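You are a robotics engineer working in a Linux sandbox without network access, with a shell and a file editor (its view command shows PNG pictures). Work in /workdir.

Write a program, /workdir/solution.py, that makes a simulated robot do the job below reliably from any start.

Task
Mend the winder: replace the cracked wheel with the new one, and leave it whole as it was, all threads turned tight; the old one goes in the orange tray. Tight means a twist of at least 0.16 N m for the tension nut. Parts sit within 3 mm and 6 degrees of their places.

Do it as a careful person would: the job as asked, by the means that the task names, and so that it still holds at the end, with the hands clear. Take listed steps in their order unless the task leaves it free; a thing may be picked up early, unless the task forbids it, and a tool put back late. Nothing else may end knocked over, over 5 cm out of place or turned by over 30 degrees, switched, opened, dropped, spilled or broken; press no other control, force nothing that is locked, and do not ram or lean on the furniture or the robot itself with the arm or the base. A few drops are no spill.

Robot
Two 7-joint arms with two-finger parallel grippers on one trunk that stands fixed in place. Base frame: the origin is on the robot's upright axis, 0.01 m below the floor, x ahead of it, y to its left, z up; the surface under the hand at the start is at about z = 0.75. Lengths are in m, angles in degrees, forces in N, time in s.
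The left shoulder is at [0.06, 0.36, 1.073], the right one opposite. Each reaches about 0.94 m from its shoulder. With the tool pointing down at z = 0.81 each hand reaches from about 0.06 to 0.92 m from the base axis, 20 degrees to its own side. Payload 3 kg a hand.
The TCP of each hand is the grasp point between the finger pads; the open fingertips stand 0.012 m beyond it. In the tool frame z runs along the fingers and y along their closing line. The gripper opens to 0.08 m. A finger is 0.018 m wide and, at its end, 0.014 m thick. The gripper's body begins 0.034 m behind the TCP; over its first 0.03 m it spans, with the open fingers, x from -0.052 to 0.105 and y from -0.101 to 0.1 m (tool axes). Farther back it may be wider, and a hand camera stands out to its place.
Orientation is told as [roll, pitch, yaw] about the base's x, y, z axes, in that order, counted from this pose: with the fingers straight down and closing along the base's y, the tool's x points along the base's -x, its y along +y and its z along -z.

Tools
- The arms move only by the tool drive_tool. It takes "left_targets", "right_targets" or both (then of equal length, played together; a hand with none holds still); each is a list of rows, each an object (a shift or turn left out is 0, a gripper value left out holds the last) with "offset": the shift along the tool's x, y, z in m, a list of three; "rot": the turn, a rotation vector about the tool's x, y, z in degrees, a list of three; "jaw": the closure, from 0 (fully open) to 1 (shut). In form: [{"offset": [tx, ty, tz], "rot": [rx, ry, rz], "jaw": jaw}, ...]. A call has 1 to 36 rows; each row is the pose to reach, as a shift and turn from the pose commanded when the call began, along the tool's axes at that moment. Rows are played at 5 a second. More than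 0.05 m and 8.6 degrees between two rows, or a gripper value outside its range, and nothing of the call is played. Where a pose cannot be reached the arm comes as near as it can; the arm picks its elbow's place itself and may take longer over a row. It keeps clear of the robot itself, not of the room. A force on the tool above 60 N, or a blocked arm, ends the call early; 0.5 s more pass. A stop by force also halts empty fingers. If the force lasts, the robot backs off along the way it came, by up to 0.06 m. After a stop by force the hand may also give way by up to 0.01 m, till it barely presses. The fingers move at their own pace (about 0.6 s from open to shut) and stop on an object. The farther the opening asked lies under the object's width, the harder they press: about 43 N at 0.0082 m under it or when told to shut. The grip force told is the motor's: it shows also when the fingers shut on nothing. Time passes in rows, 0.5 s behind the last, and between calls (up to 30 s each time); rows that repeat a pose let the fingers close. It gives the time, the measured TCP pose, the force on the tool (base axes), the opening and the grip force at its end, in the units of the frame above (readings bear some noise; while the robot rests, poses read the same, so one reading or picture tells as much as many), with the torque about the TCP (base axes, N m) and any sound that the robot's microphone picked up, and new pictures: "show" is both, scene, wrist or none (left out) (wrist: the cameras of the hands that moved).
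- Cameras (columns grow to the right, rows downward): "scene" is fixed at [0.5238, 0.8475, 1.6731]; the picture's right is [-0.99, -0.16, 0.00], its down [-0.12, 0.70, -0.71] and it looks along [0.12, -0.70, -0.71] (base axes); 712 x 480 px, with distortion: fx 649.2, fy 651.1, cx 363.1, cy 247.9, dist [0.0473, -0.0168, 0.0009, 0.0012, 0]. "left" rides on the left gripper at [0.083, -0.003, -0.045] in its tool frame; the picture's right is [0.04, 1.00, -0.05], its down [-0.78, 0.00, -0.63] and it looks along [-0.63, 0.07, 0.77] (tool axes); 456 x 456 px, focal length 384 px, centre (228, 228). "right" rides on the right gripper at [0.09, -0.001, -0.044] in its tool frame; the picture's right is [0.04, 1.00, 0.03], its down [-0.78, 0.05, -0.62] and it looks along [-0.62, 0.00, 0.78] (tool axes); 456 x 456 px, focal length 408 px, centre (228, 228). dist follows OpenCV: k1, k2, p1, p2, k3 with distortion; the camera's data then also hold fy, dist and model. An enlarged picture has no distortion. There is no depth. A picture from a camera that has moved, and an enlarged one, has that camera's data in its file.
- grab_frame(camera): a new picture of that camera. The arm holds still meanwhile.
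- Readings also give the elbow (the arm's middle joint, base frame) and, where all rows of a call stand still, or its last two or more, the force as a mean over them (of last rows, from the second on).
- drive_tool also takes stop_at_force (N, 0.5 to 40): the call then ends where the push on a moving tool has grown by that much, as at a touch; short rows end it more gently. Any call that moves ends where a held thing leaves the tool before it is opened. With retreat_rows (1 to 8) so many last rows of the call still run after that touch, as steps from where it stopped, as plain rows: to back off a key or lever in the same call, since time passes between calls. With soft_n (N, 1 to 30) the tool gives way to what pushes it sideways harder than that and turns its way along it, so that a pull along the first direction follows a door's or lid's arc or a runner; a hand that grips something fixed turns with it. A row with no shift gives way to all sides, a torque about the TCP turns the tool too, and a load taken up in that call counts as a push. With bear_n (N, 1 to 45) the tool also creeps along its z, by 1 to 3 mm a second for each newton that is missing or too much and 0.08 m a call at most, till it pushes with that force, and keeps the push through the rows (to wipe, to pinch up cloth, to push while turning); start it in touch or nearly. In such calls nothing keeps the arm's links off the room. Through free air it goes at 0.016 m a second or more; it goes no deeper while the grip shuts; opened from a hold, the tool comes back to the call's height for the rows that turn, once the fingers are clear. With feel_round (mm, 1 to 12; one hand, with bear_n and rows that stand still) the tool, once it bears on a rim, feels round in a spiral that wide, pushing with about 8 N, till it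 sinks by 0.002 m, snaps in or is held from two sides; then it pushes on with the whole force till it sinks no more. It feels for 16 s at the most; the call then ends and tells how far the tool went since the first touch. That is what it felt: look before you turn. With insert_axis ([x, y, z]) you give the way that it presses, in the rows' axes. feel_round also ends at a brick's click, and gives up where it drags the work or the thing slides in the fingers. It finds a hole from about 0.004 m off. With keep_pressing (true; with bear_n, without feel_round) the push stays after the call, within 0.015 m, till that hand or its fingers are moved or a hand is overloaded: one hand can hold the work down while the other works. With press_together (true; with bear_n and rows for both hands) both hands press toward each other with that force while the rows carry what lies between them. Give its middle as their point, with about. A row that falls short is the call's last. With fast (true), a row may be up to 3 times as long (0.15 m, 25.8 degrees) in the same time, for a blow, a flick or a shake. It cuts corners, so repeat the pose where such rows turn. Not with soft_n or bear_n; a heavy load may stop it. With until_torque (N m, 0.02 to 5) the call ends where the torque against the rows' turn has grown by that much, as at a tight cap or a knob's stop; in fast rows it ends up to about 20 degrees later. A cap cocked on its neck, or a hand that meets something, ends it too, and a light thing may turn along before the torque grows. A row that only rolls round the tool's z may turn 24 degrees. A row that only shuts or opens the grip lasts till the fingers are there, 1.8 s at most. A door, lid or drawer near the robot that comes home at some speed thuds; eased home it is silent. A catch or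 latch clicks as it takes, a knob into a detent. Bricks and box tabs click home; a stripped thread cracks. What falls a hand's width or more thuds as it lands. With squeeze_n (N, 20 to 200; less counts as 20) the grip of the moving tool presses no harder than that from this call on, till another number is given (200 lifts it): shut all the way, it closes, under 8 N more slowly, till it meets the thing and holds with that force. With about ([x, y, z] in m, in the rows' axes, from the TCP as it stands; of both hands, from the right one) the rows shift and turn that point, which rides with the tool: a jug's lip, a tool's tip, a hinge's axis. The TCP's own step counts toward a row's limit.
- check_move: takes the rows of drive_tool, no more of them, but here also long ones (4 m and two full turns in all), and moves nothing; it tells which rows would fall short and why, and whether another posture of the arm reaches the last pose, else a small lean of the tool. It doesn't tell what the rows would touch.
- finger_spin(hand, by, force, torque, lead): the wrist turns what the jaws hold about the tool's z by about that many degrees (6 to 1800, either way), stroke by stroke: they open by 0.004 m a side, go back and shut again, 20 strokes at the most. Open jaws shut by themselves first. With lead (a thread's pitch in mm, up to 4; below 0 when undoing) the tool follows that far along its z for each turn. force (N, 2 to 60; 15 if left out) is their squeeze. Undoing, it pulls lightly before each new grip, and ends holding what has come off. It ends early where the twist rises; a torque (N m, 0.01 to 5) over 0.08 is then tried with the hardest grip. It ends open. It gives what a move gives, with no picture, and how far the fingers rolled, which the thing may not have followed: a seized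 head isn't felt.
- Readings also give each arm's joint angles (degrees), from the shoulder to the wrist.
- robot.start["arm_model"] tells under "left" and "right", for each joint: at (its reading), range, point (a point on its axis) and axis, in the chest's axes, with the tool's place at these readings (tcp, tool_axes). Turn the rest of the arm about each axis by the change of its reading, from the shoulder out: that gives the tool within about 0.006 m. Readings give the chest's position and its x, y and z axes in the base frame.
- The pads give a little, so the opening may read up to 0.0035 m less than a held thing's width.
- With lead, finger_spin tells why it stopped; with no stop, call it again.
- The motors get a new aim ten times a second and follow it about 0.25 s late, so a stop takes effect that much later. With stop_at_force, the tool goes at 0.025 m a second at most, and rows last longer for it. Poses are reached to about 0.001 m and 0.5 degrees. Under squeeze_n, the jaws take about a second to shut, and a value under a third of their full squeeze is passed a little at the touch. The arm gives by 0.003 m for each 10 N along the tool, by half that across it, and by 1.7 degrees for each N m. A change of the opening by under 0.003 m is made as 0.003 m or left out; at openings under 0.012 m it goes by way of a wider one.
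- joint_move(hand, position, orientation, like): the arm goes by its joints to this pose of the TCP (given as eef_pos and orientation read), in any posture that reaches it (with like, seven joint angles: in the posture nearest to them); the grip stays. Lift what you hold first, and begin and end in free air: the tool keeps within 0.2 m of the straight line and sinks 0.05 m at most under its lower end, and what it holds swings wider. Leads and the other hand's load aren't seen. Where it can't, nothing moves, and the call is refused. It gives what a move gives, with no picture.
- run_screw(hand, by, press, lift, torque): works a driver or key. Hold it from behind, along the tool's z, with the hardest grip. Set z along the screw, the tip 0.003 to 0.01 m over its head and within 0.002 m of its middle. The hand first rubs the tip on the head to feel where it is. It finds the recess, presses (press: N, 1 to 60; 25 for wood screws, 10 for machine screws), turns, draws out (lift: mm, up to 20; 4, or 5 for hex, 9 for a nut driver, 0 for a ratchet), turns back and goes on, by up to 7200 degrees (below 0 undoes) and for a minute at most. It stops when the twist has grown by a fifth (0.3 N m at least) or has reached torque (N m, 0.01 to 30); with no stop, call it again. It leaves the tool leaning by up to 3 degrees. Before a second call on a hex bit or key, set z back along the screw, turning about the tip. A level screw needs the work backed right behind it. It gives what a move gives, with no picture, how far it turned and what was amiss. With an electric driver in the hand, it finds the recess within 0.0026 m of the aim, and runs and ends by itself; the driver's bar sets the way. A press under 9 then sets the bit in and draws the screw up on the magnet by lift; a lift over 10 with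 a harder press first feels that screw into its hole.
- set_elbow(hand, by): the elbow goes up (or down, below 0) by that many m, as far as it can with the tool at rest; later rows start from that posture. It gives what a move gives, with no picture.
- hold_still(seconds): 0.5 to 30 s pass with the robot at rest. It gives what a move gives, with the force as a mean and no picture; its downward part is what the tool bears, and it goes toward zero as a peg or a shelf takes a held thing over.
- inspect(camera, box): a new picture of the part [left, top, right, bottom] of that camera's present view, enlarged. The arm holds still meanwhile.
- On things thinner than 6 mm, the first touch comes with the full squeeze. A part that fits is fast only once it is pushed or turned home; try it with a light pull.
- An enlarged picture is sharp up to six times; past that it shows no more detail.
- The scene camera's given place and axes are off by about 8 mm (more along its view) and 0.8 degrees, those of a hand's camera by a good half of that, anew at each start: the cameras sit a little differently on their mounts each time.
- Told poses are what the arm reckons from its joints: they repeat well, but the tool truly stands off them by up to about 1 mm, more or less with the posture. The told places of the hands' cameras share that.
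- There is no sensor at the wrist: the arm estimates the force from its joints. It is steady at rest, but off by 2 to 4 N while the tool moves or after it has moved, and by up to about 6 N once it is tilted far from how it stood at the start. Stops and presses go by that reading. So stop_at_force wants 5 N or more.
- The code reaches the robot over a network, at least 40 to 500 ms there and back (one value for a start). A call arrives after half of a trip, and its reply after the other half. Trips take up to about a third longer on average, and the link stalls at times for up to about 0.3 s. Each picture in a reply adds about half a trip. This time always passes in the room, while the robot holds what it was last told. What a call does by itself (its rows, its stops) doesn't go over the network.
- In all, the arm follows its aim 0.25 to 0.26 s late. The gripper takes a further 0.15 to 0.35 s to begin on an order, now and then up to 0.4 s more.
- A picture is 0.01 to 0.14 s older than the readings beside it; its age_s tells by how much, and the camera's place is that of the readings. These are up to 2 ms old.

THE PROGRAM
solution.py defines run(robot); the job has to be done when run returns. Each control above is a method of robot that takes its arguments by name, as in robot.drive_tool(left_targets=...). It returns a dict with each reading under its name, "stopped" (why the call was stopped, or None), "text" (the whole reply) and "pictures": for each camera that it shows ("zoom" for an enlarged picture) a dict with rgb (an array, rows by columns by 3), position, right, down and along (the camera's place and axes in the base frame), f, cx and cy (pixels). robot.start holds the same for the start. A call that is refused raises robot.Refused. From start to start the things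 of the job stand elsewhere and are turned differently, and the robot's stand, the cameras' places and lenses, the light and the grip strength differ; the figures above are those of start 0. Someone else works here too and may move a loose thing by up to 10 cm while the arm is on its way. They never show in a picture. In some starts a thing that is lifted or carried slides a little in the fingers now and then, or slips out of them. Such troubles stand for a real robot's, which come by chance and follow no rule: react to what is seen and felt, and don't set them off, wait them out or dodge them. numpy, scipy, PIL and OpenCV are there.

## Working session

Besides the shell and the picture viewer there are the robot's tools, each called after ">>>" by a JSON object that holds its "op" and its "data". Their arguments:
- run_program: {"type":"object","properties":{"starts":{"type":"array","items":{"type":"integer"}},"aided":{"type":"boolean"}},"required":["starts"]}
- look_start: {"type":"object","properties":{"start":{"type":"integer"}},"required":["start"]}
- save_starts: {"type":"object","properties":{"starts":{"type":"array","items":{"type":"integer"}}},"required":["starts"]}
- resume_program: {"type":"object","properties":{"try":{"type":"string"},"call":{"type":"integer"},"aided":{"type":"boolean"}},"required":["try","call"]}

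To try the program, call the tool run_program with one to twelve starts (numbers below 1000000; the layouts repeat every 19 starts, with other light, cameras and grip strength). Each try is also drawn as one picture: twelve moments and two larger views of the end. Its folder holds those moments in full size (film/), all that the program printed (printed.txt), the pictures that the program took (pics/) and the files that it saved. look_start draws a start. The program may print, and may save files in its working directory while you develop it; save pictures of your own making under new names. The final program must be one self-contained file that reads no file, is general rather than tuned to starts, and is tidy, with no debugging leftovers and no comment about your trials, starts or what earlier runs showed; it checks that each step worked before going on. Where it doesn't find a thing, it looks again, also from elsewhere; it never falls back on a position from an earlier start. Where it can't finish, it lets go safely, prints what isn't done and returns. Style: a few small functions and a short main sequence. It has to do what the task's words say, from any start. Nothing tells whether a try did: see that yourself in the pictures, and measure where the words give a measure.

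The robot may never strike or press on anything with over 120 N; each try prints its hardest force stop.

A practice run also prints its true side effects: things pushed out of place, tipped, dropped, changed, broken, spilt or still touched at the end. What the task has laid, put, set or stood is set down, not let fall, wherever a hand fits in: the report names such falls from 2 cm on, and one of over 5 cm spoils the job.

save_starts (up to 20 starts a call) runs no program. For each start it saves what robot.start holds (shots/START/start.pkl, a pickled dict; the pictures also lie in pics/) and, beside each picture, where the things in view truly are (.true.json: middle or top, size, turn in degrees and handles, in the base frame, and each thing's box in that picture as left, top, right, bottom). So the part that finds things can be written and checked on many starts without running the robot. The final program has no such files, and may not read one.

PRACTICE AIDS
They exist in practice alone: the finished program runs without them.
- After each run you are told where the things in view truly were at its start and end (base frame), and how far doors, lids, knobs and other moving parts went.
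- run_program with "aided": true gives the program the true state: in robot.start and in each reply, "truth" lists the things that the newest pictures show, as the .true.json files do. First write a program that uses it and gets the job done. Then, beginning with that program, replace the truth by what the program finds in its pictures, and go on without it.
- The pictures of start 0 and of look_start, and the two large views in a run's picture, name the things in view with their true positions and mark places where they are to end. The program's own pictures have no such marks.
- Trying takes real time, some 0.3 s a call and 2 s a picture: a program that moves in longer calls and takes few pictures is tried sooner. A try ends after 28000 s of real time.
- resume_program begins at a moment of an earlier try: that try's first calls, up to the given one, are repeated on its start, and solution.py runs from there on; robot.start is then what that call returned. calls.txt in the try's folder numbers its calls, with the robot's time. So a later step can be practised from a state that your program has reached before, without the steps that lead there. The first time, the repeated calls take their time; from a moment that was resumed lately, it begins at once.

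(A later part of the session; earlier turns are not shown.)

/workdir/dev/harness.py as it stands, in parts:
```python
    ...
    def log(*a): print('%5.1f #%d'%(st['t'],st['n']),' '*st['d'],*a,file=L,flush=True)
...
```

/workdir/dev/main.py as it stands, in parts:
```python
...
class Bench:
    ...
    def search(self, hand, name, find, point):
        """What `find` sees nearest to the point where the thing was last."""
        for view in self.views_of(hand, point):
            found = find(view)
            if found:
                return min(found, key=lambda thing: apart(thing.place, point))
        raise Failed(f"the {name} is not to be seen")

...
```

```bash
cd /workdir; grep -n "" runs/014_start4/log.txt | sed -n '24,135p' | cut -d: -f2- | cut -c1-175; tail -1 runs/014_start4/log.txt; tail -1 runs/014_start17/log.txt
```

```text
 27.5 #26   < nearest_sighting ([0.6116 0.0142 0.7913] 30.8 [0.0882 0.1863])
 27.5 #26   > nearest_sighting  (     ) tray <lambda>
 27.5 #26   < nearest_sighting ([0.5673 0.2184 0.749 ] 5.194 [0.0873 0.1108])
 27.5 #26   > nearest_sighting  (     ) new wheel <lambda>
 27.5 #26   < nearest_sighting ([ 0.6453 -0.2164  0.7577] 0.01909 0.9779 light 1)
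 27.5 #26   > choose_hand 
 27.5 #26   < choose_hand right
 27.5 #26   > triangulate  right <lambda> [0.6116 0.0142 0.7913] 30.8 0.205
 33.9 #27      . r 13  0.5813 0.0207 h0.2025 [-0.4, -0.2, -14.2] F [1.0, -0.5, 0.1] Mz 0.11 w 0.08 0.1
 33.9 #27      TRUE leaflet [0.936, 0.056, 0.863] -62.0 0 [0.736, 0.991]
 36.1 #29      . r 7  0.5416 -0.0246 h0.2051 [0.3, -0.1, 30.9] F [0.0, 0.0, 0.3] Mz 0.05 w 0.08 0.0
 37.5 #31      . r 3  0.5991 0.0053 h0.2047 [0.0, 0.3, 30.9] F [0.6, -0.8, -0.1] Mz -0.02 w 0.08 0.2
 39.8 #33      . r 7  0.6027 -0.0166 h0.2057 [-0.3, 0.1, 75.9] F [0.8, 0.8, 0.6] Mz -0.04 w 0.08 0.0
 43.2 #35      . r 13  0.6414 -0.0014 h0.2043 [-0.1, -0.2, 165.7] F [0.0, 0.8, 0.5] Mz -0.03 w 0.08 0.0
 45.4 #37      . r 7  0.6400 0.0195 h0.2051 [0.0, 0.1, -149.3] F [0.9, -1.0, 1.6] Mz 0.02 w 0.08 0.0
 45.4 #38   < triangulate ([0.6165 0.0132 0.782 ] [-0.0017 -0.002 ] ((([0.6099 0.0166 0.7913] 30.88 [0.0867 0.183 ]) [0.4923 0.0413 0.9939]) (([0.6074 0.0106 0.7913] 31.28 [0.
 45.4 #38   > touch_table 
 45.4 #38    > free_spot  nut right 0 right
 45.4 #38    < free_spot ([ 0.532 -0.07   0.745] (0.015 31.57 0))
 51.0 #39      . r 24  0.5319 -0.0704 h0.1460 [-0.1, -0.1, 31.6] F [0.5, 0.2, 0.7] Mz 0.07 w 0.08 0.1
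 53.8 #40      . r 1 squee=30 0.5321 -0.0703 h0.1451 [-0.1, -0.1, 31.6] F [0.2, 0.1, 0.3] Mz 0.04 w 0.02 0.1
 55.6 #41      . r 6  0.5318 -0.0700 h0.0501 [-0.1, -0.1, 31.6] F [0.9, 0.1, 0.7] Mz 0.1 w 0.02 0.0
 59.8 #42      . r 28 stop_=6 0.5319 -0.0694 h0.0031 [0.0, -0.1, 31.6] F [0.0, -0.4, 1.0] Mz 0.02 w 0.02 0.0 TOUCH
 60.8 #43      . r 2  0.5321 -0.0702 h0.0111 [0.3, 0.2, 31.6] F [0.5, 1.0, 0.5] Mz -0.05 w 0.02 0.0
 62.6 #44      . r 22 stop_=6 0.5313 -0.0693 h0.0030 [0.3, 0.2, 31.6] F [0.5, 0.7, 0.8] Mz 0.09 w 0.02 0.0 TOUCH
 62.6 #44   < touch_table 0.7357
 64.6 #45     . r 7  0.5310 -0.0693 h0.1449 [-0.4, 0.2, 31.6] F [0.3, -0.2, 0.2] Mz -0.03 w 0.02 0.2
 66.0 #46     . r 4  0.5910 -0.0026 h0.2053 [0.0, -0.1, 30.8] F [0.8, 0.6, 0.9] Mz -0.05 w 0.02 0.1
 66.0 #46   > search  right winder <lambda> [0.6165 0.0132 0.782 ]
 66.0 #47   < search ([0.6168 0.0132 0.7808] 31.07 [0.0903 0.1906])
 66.0 #47   > nearest_sighting  (     ) tray <lambda>
 66.0 #47   < nearest_sighting ([0.5734 0.219  0.7397] 4.236 [0.0894 0.1143])
 66.0 #47   > nearest_sighting  (     ) new wheel <lambda>
 66.0 #47   < nearest_sighting ([ 0.6488 -0.2167  0.7487] 0.01952 0.9742 light 1)
 66.0 #47  < explore None
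 66.0 #47  > bring  nut park
 66.0 #47   > take_off  nut
 68.6 #48      . r 2  0.5910 -0.0025 h0.2053 [0.0, -0.2, 30.8] F [0.6, 0.5, 0.8] Mz -0.07 w 0.02 0.1
 68.6 #48    > search  right winder <lambda> [0.6168 0.0132 0.7808]
 68.6 #49    < search ([0.6167 0.0131 0.7808] 31.1 [0.0902 0.1905])
 69.9 #50      . r 1 squee=30 0.5908 -0.0023 h0.2055 [0.2, 0.0, 31.2] F [0.9, 0.6, 0.6] Mz 0.0 w 0.042 0.1
 71.3 #51      . r 3  0.6165 0.0130 h0.1440 [-0.2, 0.1, 31.1] F [1.0, 0.4, 0.4] Mz 0.02 w 0.042 0.1
 73.8 #52      . r 10 stop_=6 0.6177 0.0136 h0.1045 [-0.2, 0.0, 31.1] F [0.2, -0.4, 1.4] Mz 0.17 w 0.042 0.0
 75.4 #53      . r 1 squee=30 0.6180 0.0132 h0.1046 [0.0, 0.1, 31.1] F [3.0, -1.2, 1.2] Mz 0.1 w 0.0274 27.3
 75.4 #53    > unscrew  right nut
 76.7 #54       . r 1 squee=200 0.6180 0.0132 h0.1046 [0.0, 0.1, 31.1] F [3.4, -1.1, 1.4] Mz 0.1 w 0.0272 39.7
 78.9 #55       . r 8 bear_=15 0.6172 0.0139 h0.1046 [0.0, -0.2, 71.0] F [-3.6, -4.7, 14.1] Mz 0.11 w 0.0272 40.1
 78.9 #55       TRUE tension nut [0.617, 0.012, 0.834] -15.0 0 [0.827, 0.842]
 79.9 #56       . r 2  0.6172 0.0140 h0.1045 [0.0, -0.1, 71.0] F [-0.7, -1.1, 14.3] Mz 0.12 w 0.0272 39.5
 81.9 #57       . r 7  0.6165 0.0126 h0.1043 [0.1, 0.2, -146.3] F [-3.1, -7.0, 17.3] Mz 0.03 w 0.0272 39.1
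 81.9 #57       TRUE bobbin winder [0.618, 0.013, 0.786] -54.0 0 [0.736, 0.837]
 81.9 #57       TRUE pressure disc [0.618, 0.013, 0.804] -54.0 0 [0.8, 0.808]
 81.9 #57       TRUE tension spring [0.618, 0.013, 0.817] -55.0 0 [0.808, 0.826]
 81.9 #57       TRUE tension nut [0.618, 0.013, 0.835] 129.0 0 [0.827, 0.842]
 81.9 #57       TRUE cracked wheel [0.618, 0.013, 0.793] -54.0 0 [0.787, 0.8]
 81.9 #57     > comes_off right
 82.9 #58        . r 2  0.6166 0.0126 h0.1043 [0.0, -0.2, -146.4] F [-1.2, -4.4, 12.9] Mz -0.02 w 0.0271 38.7
 82.9 #58     < comes_off False
 83.8 #59       . r 2  0.6166 0.0126 h0.1043 [0.0, -0.1, -146.4] F [-0.4, -3.6, 10.9] Mz 0.01 w 0.0271 39.3
 85.2 #60       . r 1 squee=30 0.6165 0.0126 h0.1042 [0.0, -0.2, -146.4] F [1.7, 0.1, 0.3] Mz 0.0 w 0.0381 0.0
 88.2 #61       . r 12  0.6172 0.0127 h0.0993 [0.1, 0.2, -56.2] F [0.3, -0.3, 1.2] Mz -0.02 w 0.0381 0.0
 89.6 #62       . r 1 squee=30 0.6170 0.0129 h0.0992 [-0.2, 0.0, -56.1] F [0.9, -0.2, 0.4] Mz -0.07 w 0.0281 28.5
 89.6 #62       TRUE bobbin winder [0.617, 0.013, 0.786] -54.0 0 [0.736, 0.837]
 89.6 #62       TRUE pressure disc [0.617, 0.013, 0.804] -54.0 0 [0.8, 0.808]
 89.6 #62       TRUE tension spring [0.617, 0.013, 0.817] -54.0 0 [0.808, 0.826]
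 89.6 #62       TRUE tension nut [0.617, 0.013, 0.835] 130.0 0 [0.827, 0.842]
 89.6 #62       TRUE cracked wheel [0.617, 0.013, 0.793] -54.0 0 [0.787, 0.8]
 92.6 #63       . r 12  0.6166 0.0128 h0.0999 [-0.1, 0.1, -145.9] F [-0.2, -1.1, 2.8] Mz -0.01 w 0.0281 28.3
 92.6 #63       TRUE tension nut [0.617, 0.013, 0.835] 40.0 0 [0.828, 0.843]
 92.6 #63       TRUE cracked wheel [0.616, 0.013, 0.793] -54.0 0 [0.787, 0.8]
 92.6 #63     > comes_off right
 93.6 #64        . r 2  0.6165 0.0128 h0.0999 [0.0, -0.1, -146.0] F [1.2, -0.7, -5.0] Mz 0.01 w 0.0281 28.3
 93.6 #64        TRUE pressure disc [0.616, 0.013, 0.804] -54.0 0 [0.8, 0.808]
 93.6 #64        TRUE tension spring [0.616, 0.012, 0.817] -54.0 0 [0.808, 0.826]
 93.6 #64        TRUE cracked wheel [0.616, 0.012, 0.793] -54.0 0 [0.787, 0.8]
 93.6 #64     < comes_off False
 94.6 #65       . r 2  0.6169 0.0133 h0.1031 [0.0, -0.1, -146.0] F [0.8, -0.2, -10.4] Mz -0.08 w 0.0281 28.0
 94.6 #65       TRUE bobbin winder [0.617, 0.013, 0.789] -54.0 0 [0.739, 0.84]
 94.6 #65       TRUE pressure disc [0.617, 0.013, 0.807] -54.0 0 [0.803, 0.811]
 94.6 #65       TRUE tension spring [0.617, 0.013, 0.82] -54.0 0 [0.811, 0.829]
 94.6 #65       TRUE tension nut [0.617, 0.013, 0.839] 40.0 0 [0.831, 0.846]
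 94.6 #65       TRUE cracked wheel [0.617, 0.013, 0.797] -54.0 0 [0.79, 0.803]
 96.4 #66       . r 1 squee=30 0.6171 0.0133 h0.1033 [0.0, -0.1, -146.0] F [0.9, 0.4, 0.0] Mz 0.01 w 0.038 0.2
 96.4 #66       TRUE bobbin winder [0.617, 0.013, 0.786] -54.0 0 [0.736, 0.837]
 96.4 #66       TRUE pressure disc [0.617, 0.013, 0.804] -54.0 0 [0.8, 0.808]
 96.4 #66       TRUE tension spring [0.617, 0.013, 0.817] -54.0 0 [0.808, 0.826]
 96.4 #66       TRUE tension nut [0.617, 0.013, 0.835] 40.0 0 [0.828, 0.843]
 96.4 #66       TRUE cracked wheel [0.617, 0.013, 0.793] -54.0 0 [0.787, 0.8]
 99.4 #67       . r 12  0.6177 0.0130 h0.1073 [0.0, 0.3, -56.7] F [0.2, 0.0, 1.2] Mz 0.02 w 0.038 0.0
101.0 #68       . r 1 squee=30 0.6175 0.0134 h0.1073 [-0.4, 0.0, -56.4] F [0.1, -0.4, 1.3] Mz 0.08 w 0.0272 27.4
101.0 #68       TRUE bobbin winder [0.617, 0.014, 0.786] -54.0 0 [0.736, 0.837]
101.0 #68       TRUE tension nut [0.617, 0.014, 0.835] 40.0 0 [0.828, 0.843]
104.0 #69       . r 12  0.6165 0.0130 h0.1082 [0.1, -0.2, -145.9] F [-2.3, -1.6, 1.2] Mz -0.03 w 0.0271 26.2
104.0 #69       TRUE bobbin winder [0.617, 0.013, 0.786] -54.0 0 [0.736, 0.837]
104.0 #69       TRUE tension nut [0.617, 0.013, 0.836] -48.0 0 [0.829, 0.844]
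104.0 #69     > comes_off right
104.9 #70        . r 2  0.6165 0.0130 h0.1083 [0.1, -0.1, -145.8] F [0.9, 0.5, -3.5] Mz 0.02 w 0.0271 26.5
104.9 #70     < comes_off False
105.9 #71       . r 2  0.6167 0.0132 h0.1082 [0.0, 0.2, -145.9] F [-1.0, -1.7, -0.7] Mz -0.03 w 0.0271 26.7
107.1 #72       . r 1 squee=30 0.6170 0.0135 h0.1077 [-0.1, 0.2, -145.9] F [1.0, 0.5, -0.3] Mz -0.04 w 0.0381 0.0
110.1 #73       . r 12  0.6168 0.0132 h0.1072 [0.3, 0.4, -56.7] F [0.5, -0.1, 0.2] Mz -0.01 w 0.0381 0.0
111.5 #74       . r 1 squee=30 0.6171 0.0135 h0.1073 [0.3, 0.4, -56.4] F [-0.1, 0.2, 0.9] Mz -0.01 w 0.0272 27.4
114.6 #75       . r 12  0.6167 0.0134 h0.1081 [0.0, 0.1, -145.9] F [-0.9, 0.0, 2.0] Mz -0.1 w 0.0271 27.1
114.6 #75       TRUE tension nut [0.617, 0.013, 0.837] -137.0 0 [0.829, 0.844]
114.6 #75     > comes_off right
115.6 #76        . r 2  0.6167 0.0134 h0.1081 [0.0, 0.1, -145.9] F [0.6, 1.0, -5.4] Mz -0.09 w 0.0271 27.4
115.6 #76     < comes_off False
116.6 #77       . r 2  0.6167 0.0134 h0.1081 [0.0, 0.1, -145.9] F [0.0, 0.4, -3.6] Mz -0.09 w 0.0271 26.9
117.8 #78       . r 1 squee=30 0.6169 0.0135 h0.1093 [-0.4, -0.1, -145.9] F [0.7, 0.5, -0.5] Mz -0.07 w 0.0381 0.1
120.9 #79       . r 12  0.6169 0.0129 h0.1087 [0.1, 0.1, -56.5] F [0.0, 0.0, 0.4] Mz 0.0 w 0.0381 0.0
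122.3 #80       . r 1 squee=30 0.6171 0.0129 h0.1089 [0.1, 0.1, -56.4] F [0.5, -0.3, 0.3] Mz 0.02 w 0.0269 25.9
125.2 #81       . r 12  0.6169 0.0126 h0.1096 [0.0, -0.1, -145.9] F [-1.1, -1.7, 2.9] Mz -0.01 w 0.0269 26.4
378.2 #292  END cpu 11 table 0.7357 scale 1.001 [array([0., 0., 0.]), array([-0.0017, -0.002 ,  0.0012])] ([0.6168 0.0144 0.7808] 32.54 [0.0902 0.1904])
524.2 #345  END cpu 11 table 0.7445 scale 0.9914 [array([-0.0038,  0.0012,  0.0077]), array([ 0.0021, -0.0012, -0.0017])] ([ 0.7664 -0.0365  0.7891] 2.057 [0.0893 0.1886])
```

```bash
cd /workdir; cat > dev/lg.py <<'EOF'
import sys,re
run,a,b=sys.argv[1],float(sys.argv[2]),float(sys.argv[3]); mode=sys.argv[4] if len(sys.argv)>4 else ''
for l in open(f'/workdir/runs/{run}/log.txt'):
    m=re.match(r'\s*([\d.]+) #',l)
    if m and not a<=float(m[1])<=b: continue
    if 'q' in mode and re.search(r' \. [lr] ',l): continue
    if 't' not in mode and 'TRUE' in l: continue
    if 'comes_off' in l and 'True' not in l or '> search' in l or '> free_spot' in l: continue
    l=re.sub(r' +',' ',l.rstrip()).replace(', ',',').replace('squee=','sq').replace('stop_=','st')
    print(l[:190])
EOF
python dev/lg.py 014_start4 160 225; echo; python dev/lg.py 014_start4 268 312 t
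```

```text
165.1 #102 . r 24 0.5405 -0.0776 h0.1442 [-0.3,-0.1,30.6] F [1.3,0.2,0.2] Mz 0.02 w 0.0268 28.0
166.8 #103 . r 6 0.5394 -0.0781 h0.0488 [0.3,-0.2,30.1] F [1.0,-0.3,1.3] Mz -0.09 w 0.0268 27.7
170.4 #104 . r 17 st6 0.5408 -0.0774 h0.0145 [0.3,-0.1,30.1] F [1.1,0.0,0.5] Mz -0.03 w 0.0268 27.4 TOUCH
171.4 #105 . r 1 sq30 0.5407 -0.0774 h0.0145 [0.3,-0.1,30.1] F [0.9,0.0,0.4] Mz -0.04 w 0.0348 0.0
173.4 #106 . r 7 0.5398 -0.0774 h0.1451 [0.0,0.1,30.1] F [1.2,-0.4,0.5] Mz -0.01 w 0.0348 0.1
173.4 #106 < set_down True
173.4 #106 < park True
173.4 #106 < bring None
173.4 #106 > bring spring park
173.4 #106 > take_off spring
174.9 #107 . r 4 0.5904 -0.0017 h0.2050 [-0.4,-0.1,31.3] F [1.3,0.7,-0.3] Mz -0.02 w 0.0348 0.1
174.9 #108 < search ([0.6167 0.0144 0.7808] 32.48 [0.0902 0.1904])
176.1 #109 . r 1 sq30 0.5904 -0.0018 h0.2051 [-0.4,-0.1,31.3] F [1.1,0.7,-0.2] Mz 0.0 w 0.0308 0.1
177.2 #110 . r 3 0.6170 0.0147 h0.1447 [0.0,0.1,32.2] F [0.4,-0.2,0.6] Mz 0.07 w 0.0308 0.1
180.4 #111 . r 13 st6 0.6169 0.0143 h0.0871 [0.0,0.0,32.2] F [0.3,-0.6,1.4] Mz 0.01 w 0.0308 0.1
182.0 #112 . r 1 sq30 0.6170 0.0143 h0.0872 [0.0,0.0,32.2] F [0.3,-0.5,1.5] Mz 0.0 w 0.0159 24.4
185.2 #113 . r 13 st9 0.6172 0.0143 h0.1449 [0.0,0.0,32.2] F [0.5,0.4,0.1] Mz -0.15 w 0.0159 23.8
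185.2 #113 < take_off right
185.2 #113 > park right spring
185.2 #113 < free_spot ([ 0.588 -0.142 0.7357] (0.015 37.43 0))
185.2 #113 > set_down right spring [ 0.588 -0.142 0.7357] (0.015 37.43 0)
186.9 #114 . r 5 0.5879 -0.1430 h0.1446 [0.0,-0.2,37.6] F [0.1,0.0,0.7] Mz -0.02 w 0.0159 24.1
188.7 #115 . r 6 0.5882 -0.1414 h0.0494 [0.1,0.1,37.6] F [0.7,0.2,-0.1] Mz 0.01 w 0.0159 24.1
192.1 #116 . r 16 st6 0.5878 -0.1409 h0.0148 [0.1,0.1,37.6] F [0.7,0.4,0.5] Mz 0.01 w 0.0159 23.8 TOUCH
193.6 #117 . r 1 sq30 0.5876 -0.1416 h0.0147 [0.1,0.1,37.6] F [0.9,0.6,0.5] Mz 0.09 w 0.023 0.1
195.6 #118 . r 7 0.5873 -0.1420 h0.1452 [0.1,0.1,37.6] F [0.3,-0.2,-0.3] Mz -0.05 w 0.023 0.1
195.6 #118 < set_down True
195.6 #118 < park True
195.6 #118 < bring None
195.6 #118 > bring disc park
195.6 #118 > take_off disc
197.1 #119 . r 5 0.5918 -0.0012 h0.2050 [-0.2,0.0,32.3] F [-0.8,-0.7,-0.1] Mz -0.04 w 0.023 0.3
197.1 #120 < search ([0.6168 0.0145 0.7808] 32.55 [0.0902 0.1904])
198.5 #121 . r 1 sq30 0.5920 -0.0016 h0.2051 [-0.2,-0.1,32.3] F [-0.5,-0.8,0.2] Mz -0.04 w 0.046 0.0
199.7 #122 . r 3 0.6164 0.0144 h0.1450 [0.1,-0.2,32.6] F [0.4,-0.5,-0.3] Mz 0.03 w 0.046 0.1
203.3 #123 . r 15 st6 0.6169 0.0145 h0.0772 [-0.2,0.2,32.7] F [0.6,0.0,1.2] Mz 0.1 w 0.046 0.0
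204.7 #124 . r 1 sq30 0.6168 0.0146 h0.0773 [-0.2,0.2,32.7] F [0.5,-0.3,1.0] Mz 0.08 w 0.0312 27.5
208.2 #125 . r 15 st9 0.6168 0.0144 h0.1453 [0.1,-0.2,32.7] F [0.8,0.0,-0.2] Mz -0.01 w 0.0312 27.4
208.2 #125 < take_off right
208.2 #125 > park right disc
208.2 #125 < free_spot ([ 0.708 -0.134 0.7357] (0.015 109.2 0))
208.2 #125 > set_down right disc [ 0.708 -0.134 0.7357] (0.015 109.2 0)
211.0 #126 . r 11 0.7078 -0.1343 h0.1453 [0.2,0.1,108.8] F [0.3,-0.8,-1.0] Mz 0.04 w 0.0312 27.4
212.9 #127 . r 6 0.7085 -0.1339 h0.0476 [0.0,-0.2,109.7] F [1.4,-0.4,0.8] Mz 0.07 w 0.0312 27.6
216.5 #128 . r 16 st6 0.7077 -0.1338 h0.0131 [0.0,-0.1,109.7] F [0.6,-0.2,-0.5] Mz 0.1 w 0.0312 27.4 TOUCH
217.9 #129 . r 1 sq30 0.7080 -0.1340 h0.0133 [0.0,-0.1,109.7] F [0.8,-0.3,-0.2] Mz 0.08 w 0.0392 0.1
219.9 #130 . r 7 0.7073 -0.1326 h0.1447 [0.0,-0.1,109.7] F [0.2,-0.6,-0.7] Mz -0.04 w 0.0392 0.1
219.9 #130 < set_down True
219.9 #130 < park True
219.9 #130 < bring None
219.9 #130 > bring wheel lay_in_tray
219.9 #130 > take_off wheel
222.7 #131 . r 11 0.5913 -0.0016 h0.2044 [-0.3,-0.1,32.4] F [0.8,-0.7,1.3] Mz -0.06 w 0.0392 0.1
222.7 #132 < search ([0.6168 0.0144 0.7808] 32.54 [0.0902 0.1904])
224.1 #133 . r 1 sq30 0.5914 -0.0018 h0.2043 [-0.3,-0.1,32.5] F [0.9,-0.7,1.0] Mz -0.06 w 0.0522 0.0

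268.1 #167 . r 5 0.6506 -0.2188 h0.0726 [-0.1,0.2,13.6] F [-0.1,0.6,-0.3] Mz -0.04 w 0.0502 0.0
268.1 #168 < pick_up None
268.1 #168 > pick_up wheel[ 0.6502 -0.2185 0.7357] right
269.6 #169 . r 4 0.6502 -0.2192 h0.1453 [-0.1,0.1,13.6] F [-0.6,-0.3,-0.2] Mz -0.05 w 0.0502 0.1
270.6 #170 . r 2 0.6500 -0.2189 h0.1452 [0.3,-0.1,13.6] F [-0.3,-0.1,0.3] Mz 0.03 w 0.0502 0.0
271.4 #171 . r 1 sq30 0.6500 -0.2190 h0.1452 [0.3,-0.1,13.6] F [-0.4,-0.1,0.1] Mz 0.02 w 0.0502 0.1
271.4 #172 < search ([ 0.6503 -0.2186 0.7487] 0.01914 0.9769 light 1)
273.2 #173 . r 5 0.6501 -0.2179 h0.0724 [-0.1,0.2,13.6] F [0.9,0.1,0.9] Mz 0.02 w 0.0502 0.0
273.2 #174 < pick_up None
273.2 #174 > pick_up wheel[ 0.6503 -0.2186 0.7357] right
274.8 #175 . r 4 0.6503 -0.2182 h0.1459 [-0.1,0.2,13.6] F [0.9,-0.2,0.6] Mz 0.07 w 0.0502 0.2
275.7 #176 . r 2 0.6499 -0.2183 h0.1442 [0.3,0.0,13.6] F [0.9,0.0,0.6] Mz 0.04 w 0.0502 0.1
276.5 #177 . r 1 sq30 0.6500 -0.2183 h0.1443 [0.3,-0.1,13.6] F [0.9,0.0,0.6] Mz 0.05 w 0.0502 0.2
276.5 #178 < search ([ 0.6502 -0.2185 0.7487] 0.01911 0.978 light 1)
278.4 #179 . r 5 0.6504 -0.2187 h0.0729 [-0.1,0.3,13.1] F [-0.3,-1.8,0.7] Mz 0.01 w 0.0502 0.1
278.4 #180 < pick_up None
278.4 #180 > pick_up wheel[ 0.6502 -0.2185 0.7357] right
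279.9 #181 . r 4 0.6496 -0.2191 h0.1451 [-0.1,0.0,13.1] F [-0.3,0.5,-0.3] Mz -0.1 w 0.0502 0.1
280.9 #182 . r 2 0.6499 -0.2181 h0.1451 [-0.1,0.0,13.6] F [-0.3,0.4,-0.2] Mz -0.09 w 0.0502 0.0
281.7 #183 . r 1 sq30 0.6499 -0.2182 h0.1451 [-0.1,0.0,13.6] F [-0.1,0.3,-0.3] Mz -0.08 w 0.0502 0.1
281.7 #184 < search ([ 0.6502 -0.2184 0.7487] 0.01924 0.9715 light 1)
283.5 #185 . r 5 0.6507 -0.2185 h0.0726 [-0.1,0.0,13.6] F [0.5,0.3,0.3] Mz 0.03 w 0.0502 0.0
283.5 #186 < pick_up None
283.5 #186 > pick_up wheel[ 0.6502 -0.2184 0.7357] right
285.1 #187 . r 4 0.6511 -0.2189 h0.1461 [0.5,0.0,13.5] F [0.1,-0.9,-1.0] Mz -0.15 w 0.0502 0.0
286.1 #188 . r 2 0.6501 -0.2182 h0.1447 [-0.2,-0.1,13.6] F [0.3,-0.3,0.1] Mz 0.01 w 0.0502 0.0
286.9 #189 . r 1 sq30 0.6501 -0.2181 h0.1447 [-0.2,-0.1,13.6] F [0.5,-0.2,0.0] Mz 0.0 w 0.0502 0.1
286.9 #190 < search ([ 0.6501 -0.2183 0.7487] 0.01921 0.975 light 1)
288.7 #191 . r 5 0.6496 -0.2187 h0.0726 [-0.2,-0.1,13.6] F [0.9,0.0,0.6] Mz 0.01 w 0.0502 0.1
288.7 #192 < pick_up None
288.7 #192 > pick_up wheel[ 0.6501 -0.2183 0.7357] right
290.2 #193 . r 4 0.6496 -0.2192 h0.1450 [0.2,0.2,13.5] F [0.8,-0.8,0.6] Mz -0.06 w 0.0502 0.1
291.2 #194 . r 2 0.6499 -0.2182 h0.1452 [-0.1,-0.1,13.5] F [0.6,-0.5,0.8] Mz -0.05 w 0.0502 0.1
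292.0 #195 . r 1 sq30 0.6499 -0.2182 h0.1453 [-0.1,-0.2,13.5] F [0.6,-0.4,0.8] Mz -0.06 w 0.0502 0.0
292.0 #196 < search ([ 0.6503 -0.2186 0.7487] 0.01915 0.9793 light 1)
293.9 #197 . r 5 0.6504 -0.2179 h0.0730 [-0.1,0.0,13.4] F [0.7,-0.4,0.2] Mz -0.01 w 0.0502 0.0
293.9 #198 < pick_up None
293.9 #198 > pick_up wheel[ 0.6503 -0.2186 0.7357] right
295.4 #199 . r 4 0.6508 -0.2184 h0.1454 [0.2,0.2,13.4] F [-0.1,-0.1,-0.1] Mz -0.02 w 0.0502 0.0
296.4 #200 . r 2 0.6507 -0.2184 h0.1442 [-0.1,-0.1,13.4] F [0.5,-0.2,0.3] Mz 0.06 w 0.0502 0.1
297.2 #201 . r 1 sq30 0.6508 -0.2184 h0.1443 [-0.1,-0.2,13.4] F [0.6,-0.1,0.3] Mz 0.06 w 0.0502 0.0
297.2 #202 < search ([ 0.6502 -0.2184 0.7487] 0.01917 0.9774 light 1)
299.0 #203 . r 5 0.6499 -0.2181 h0.0732 [0.1,0.2,13.4] F [0.6,0.0,0.3] Mz 0.11 w 0.0502 0.2
299.0 #204 < pick_up None
299.0 #204 > pick_up wheel[ 0.6502 -0.2184 0.7357] right
300.6 #205 . r 4 0.6489 -0.2186 h0.1448 [0.0,0.1,13.4] F [0.1,0.1,0.4] Mz 0.01 w 0.0502 0.0
301.6 #206 . r 2 0.6507 -0.2187 h0.1453 [0.0,0.1,13.4] F [0.2,-0.1,0.2] Mz 0.0 w 0.0502 0.1
302.4 #207 . r 1 sq30 0.6506 -0.2187 h0.1452 [0.0,0.1,13.4] F [0.3,0.0,0.1] Mz -0.01 w 0.0502 0.1
302.4 #208 < search ([ 0.6501 -0.2181 0.7487] 0.01916 0.9749 light 1)
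304.2 #209 . r 5 0.6507 -0.2176 h0.0730 [0.0,0.1,13.4] F [0.5,0.2,-0.3] Mz 0.05 w 0.0502 0.1
304.2 #210 < pick_up None
304.2 #210 > pick_up wheel[ 0.6501 -0.2181 0.7357] right
305.8 #211 . r 4 0.6498 -0.2183 h0.1449 [0.0,-0.1,13.5] F [0.7,-0.6,0.3] Mz -0.03 w 0.0502 0.1
306.7 #212 . r 2 0.6502 -0.2173 h0.1445 [0.0,-0.1,13.5] F [0.8,-0.4,0.7] Mz -0.04 w 0.0502 0.1
307.5 #213 . r 1 sq30 0.6502 -0.2173 h0.1445 [0.0,-0.1,13.5] F [0.7,-0.4,0.6] Mz -0.03 w 0.0502 0.0
307.5 #214 < search ([ 0.6503 -0.2185 0.7487] 0.01923 0.9757 light 1)
309.4 #215 . r 5 0.6505 -0.2187 h0.0729 [0.0,-0.1,13.5] F [0.5,0.0,-0.3] Mz 0.07 w 0.0502 0.1
309.4 #216 < pick_up None
309.4 #216 > pick_up wheel[ 0.6503 -0.2185 0.7357] right
310.9 #217 . r 4 0.6501 -0.2190 h0.1452 [0.0,-0.1,13.5] F [1.2,0.5,0.4] Mz 0.06 w 0.0502 0.1
311.9 #218 . r 2 0.6509 -0.2180 h0.1452 [0.0,-0.1,13.5] F [1.0,0.4,0.3] Mz 0.12 w 0.0502 0.0
```

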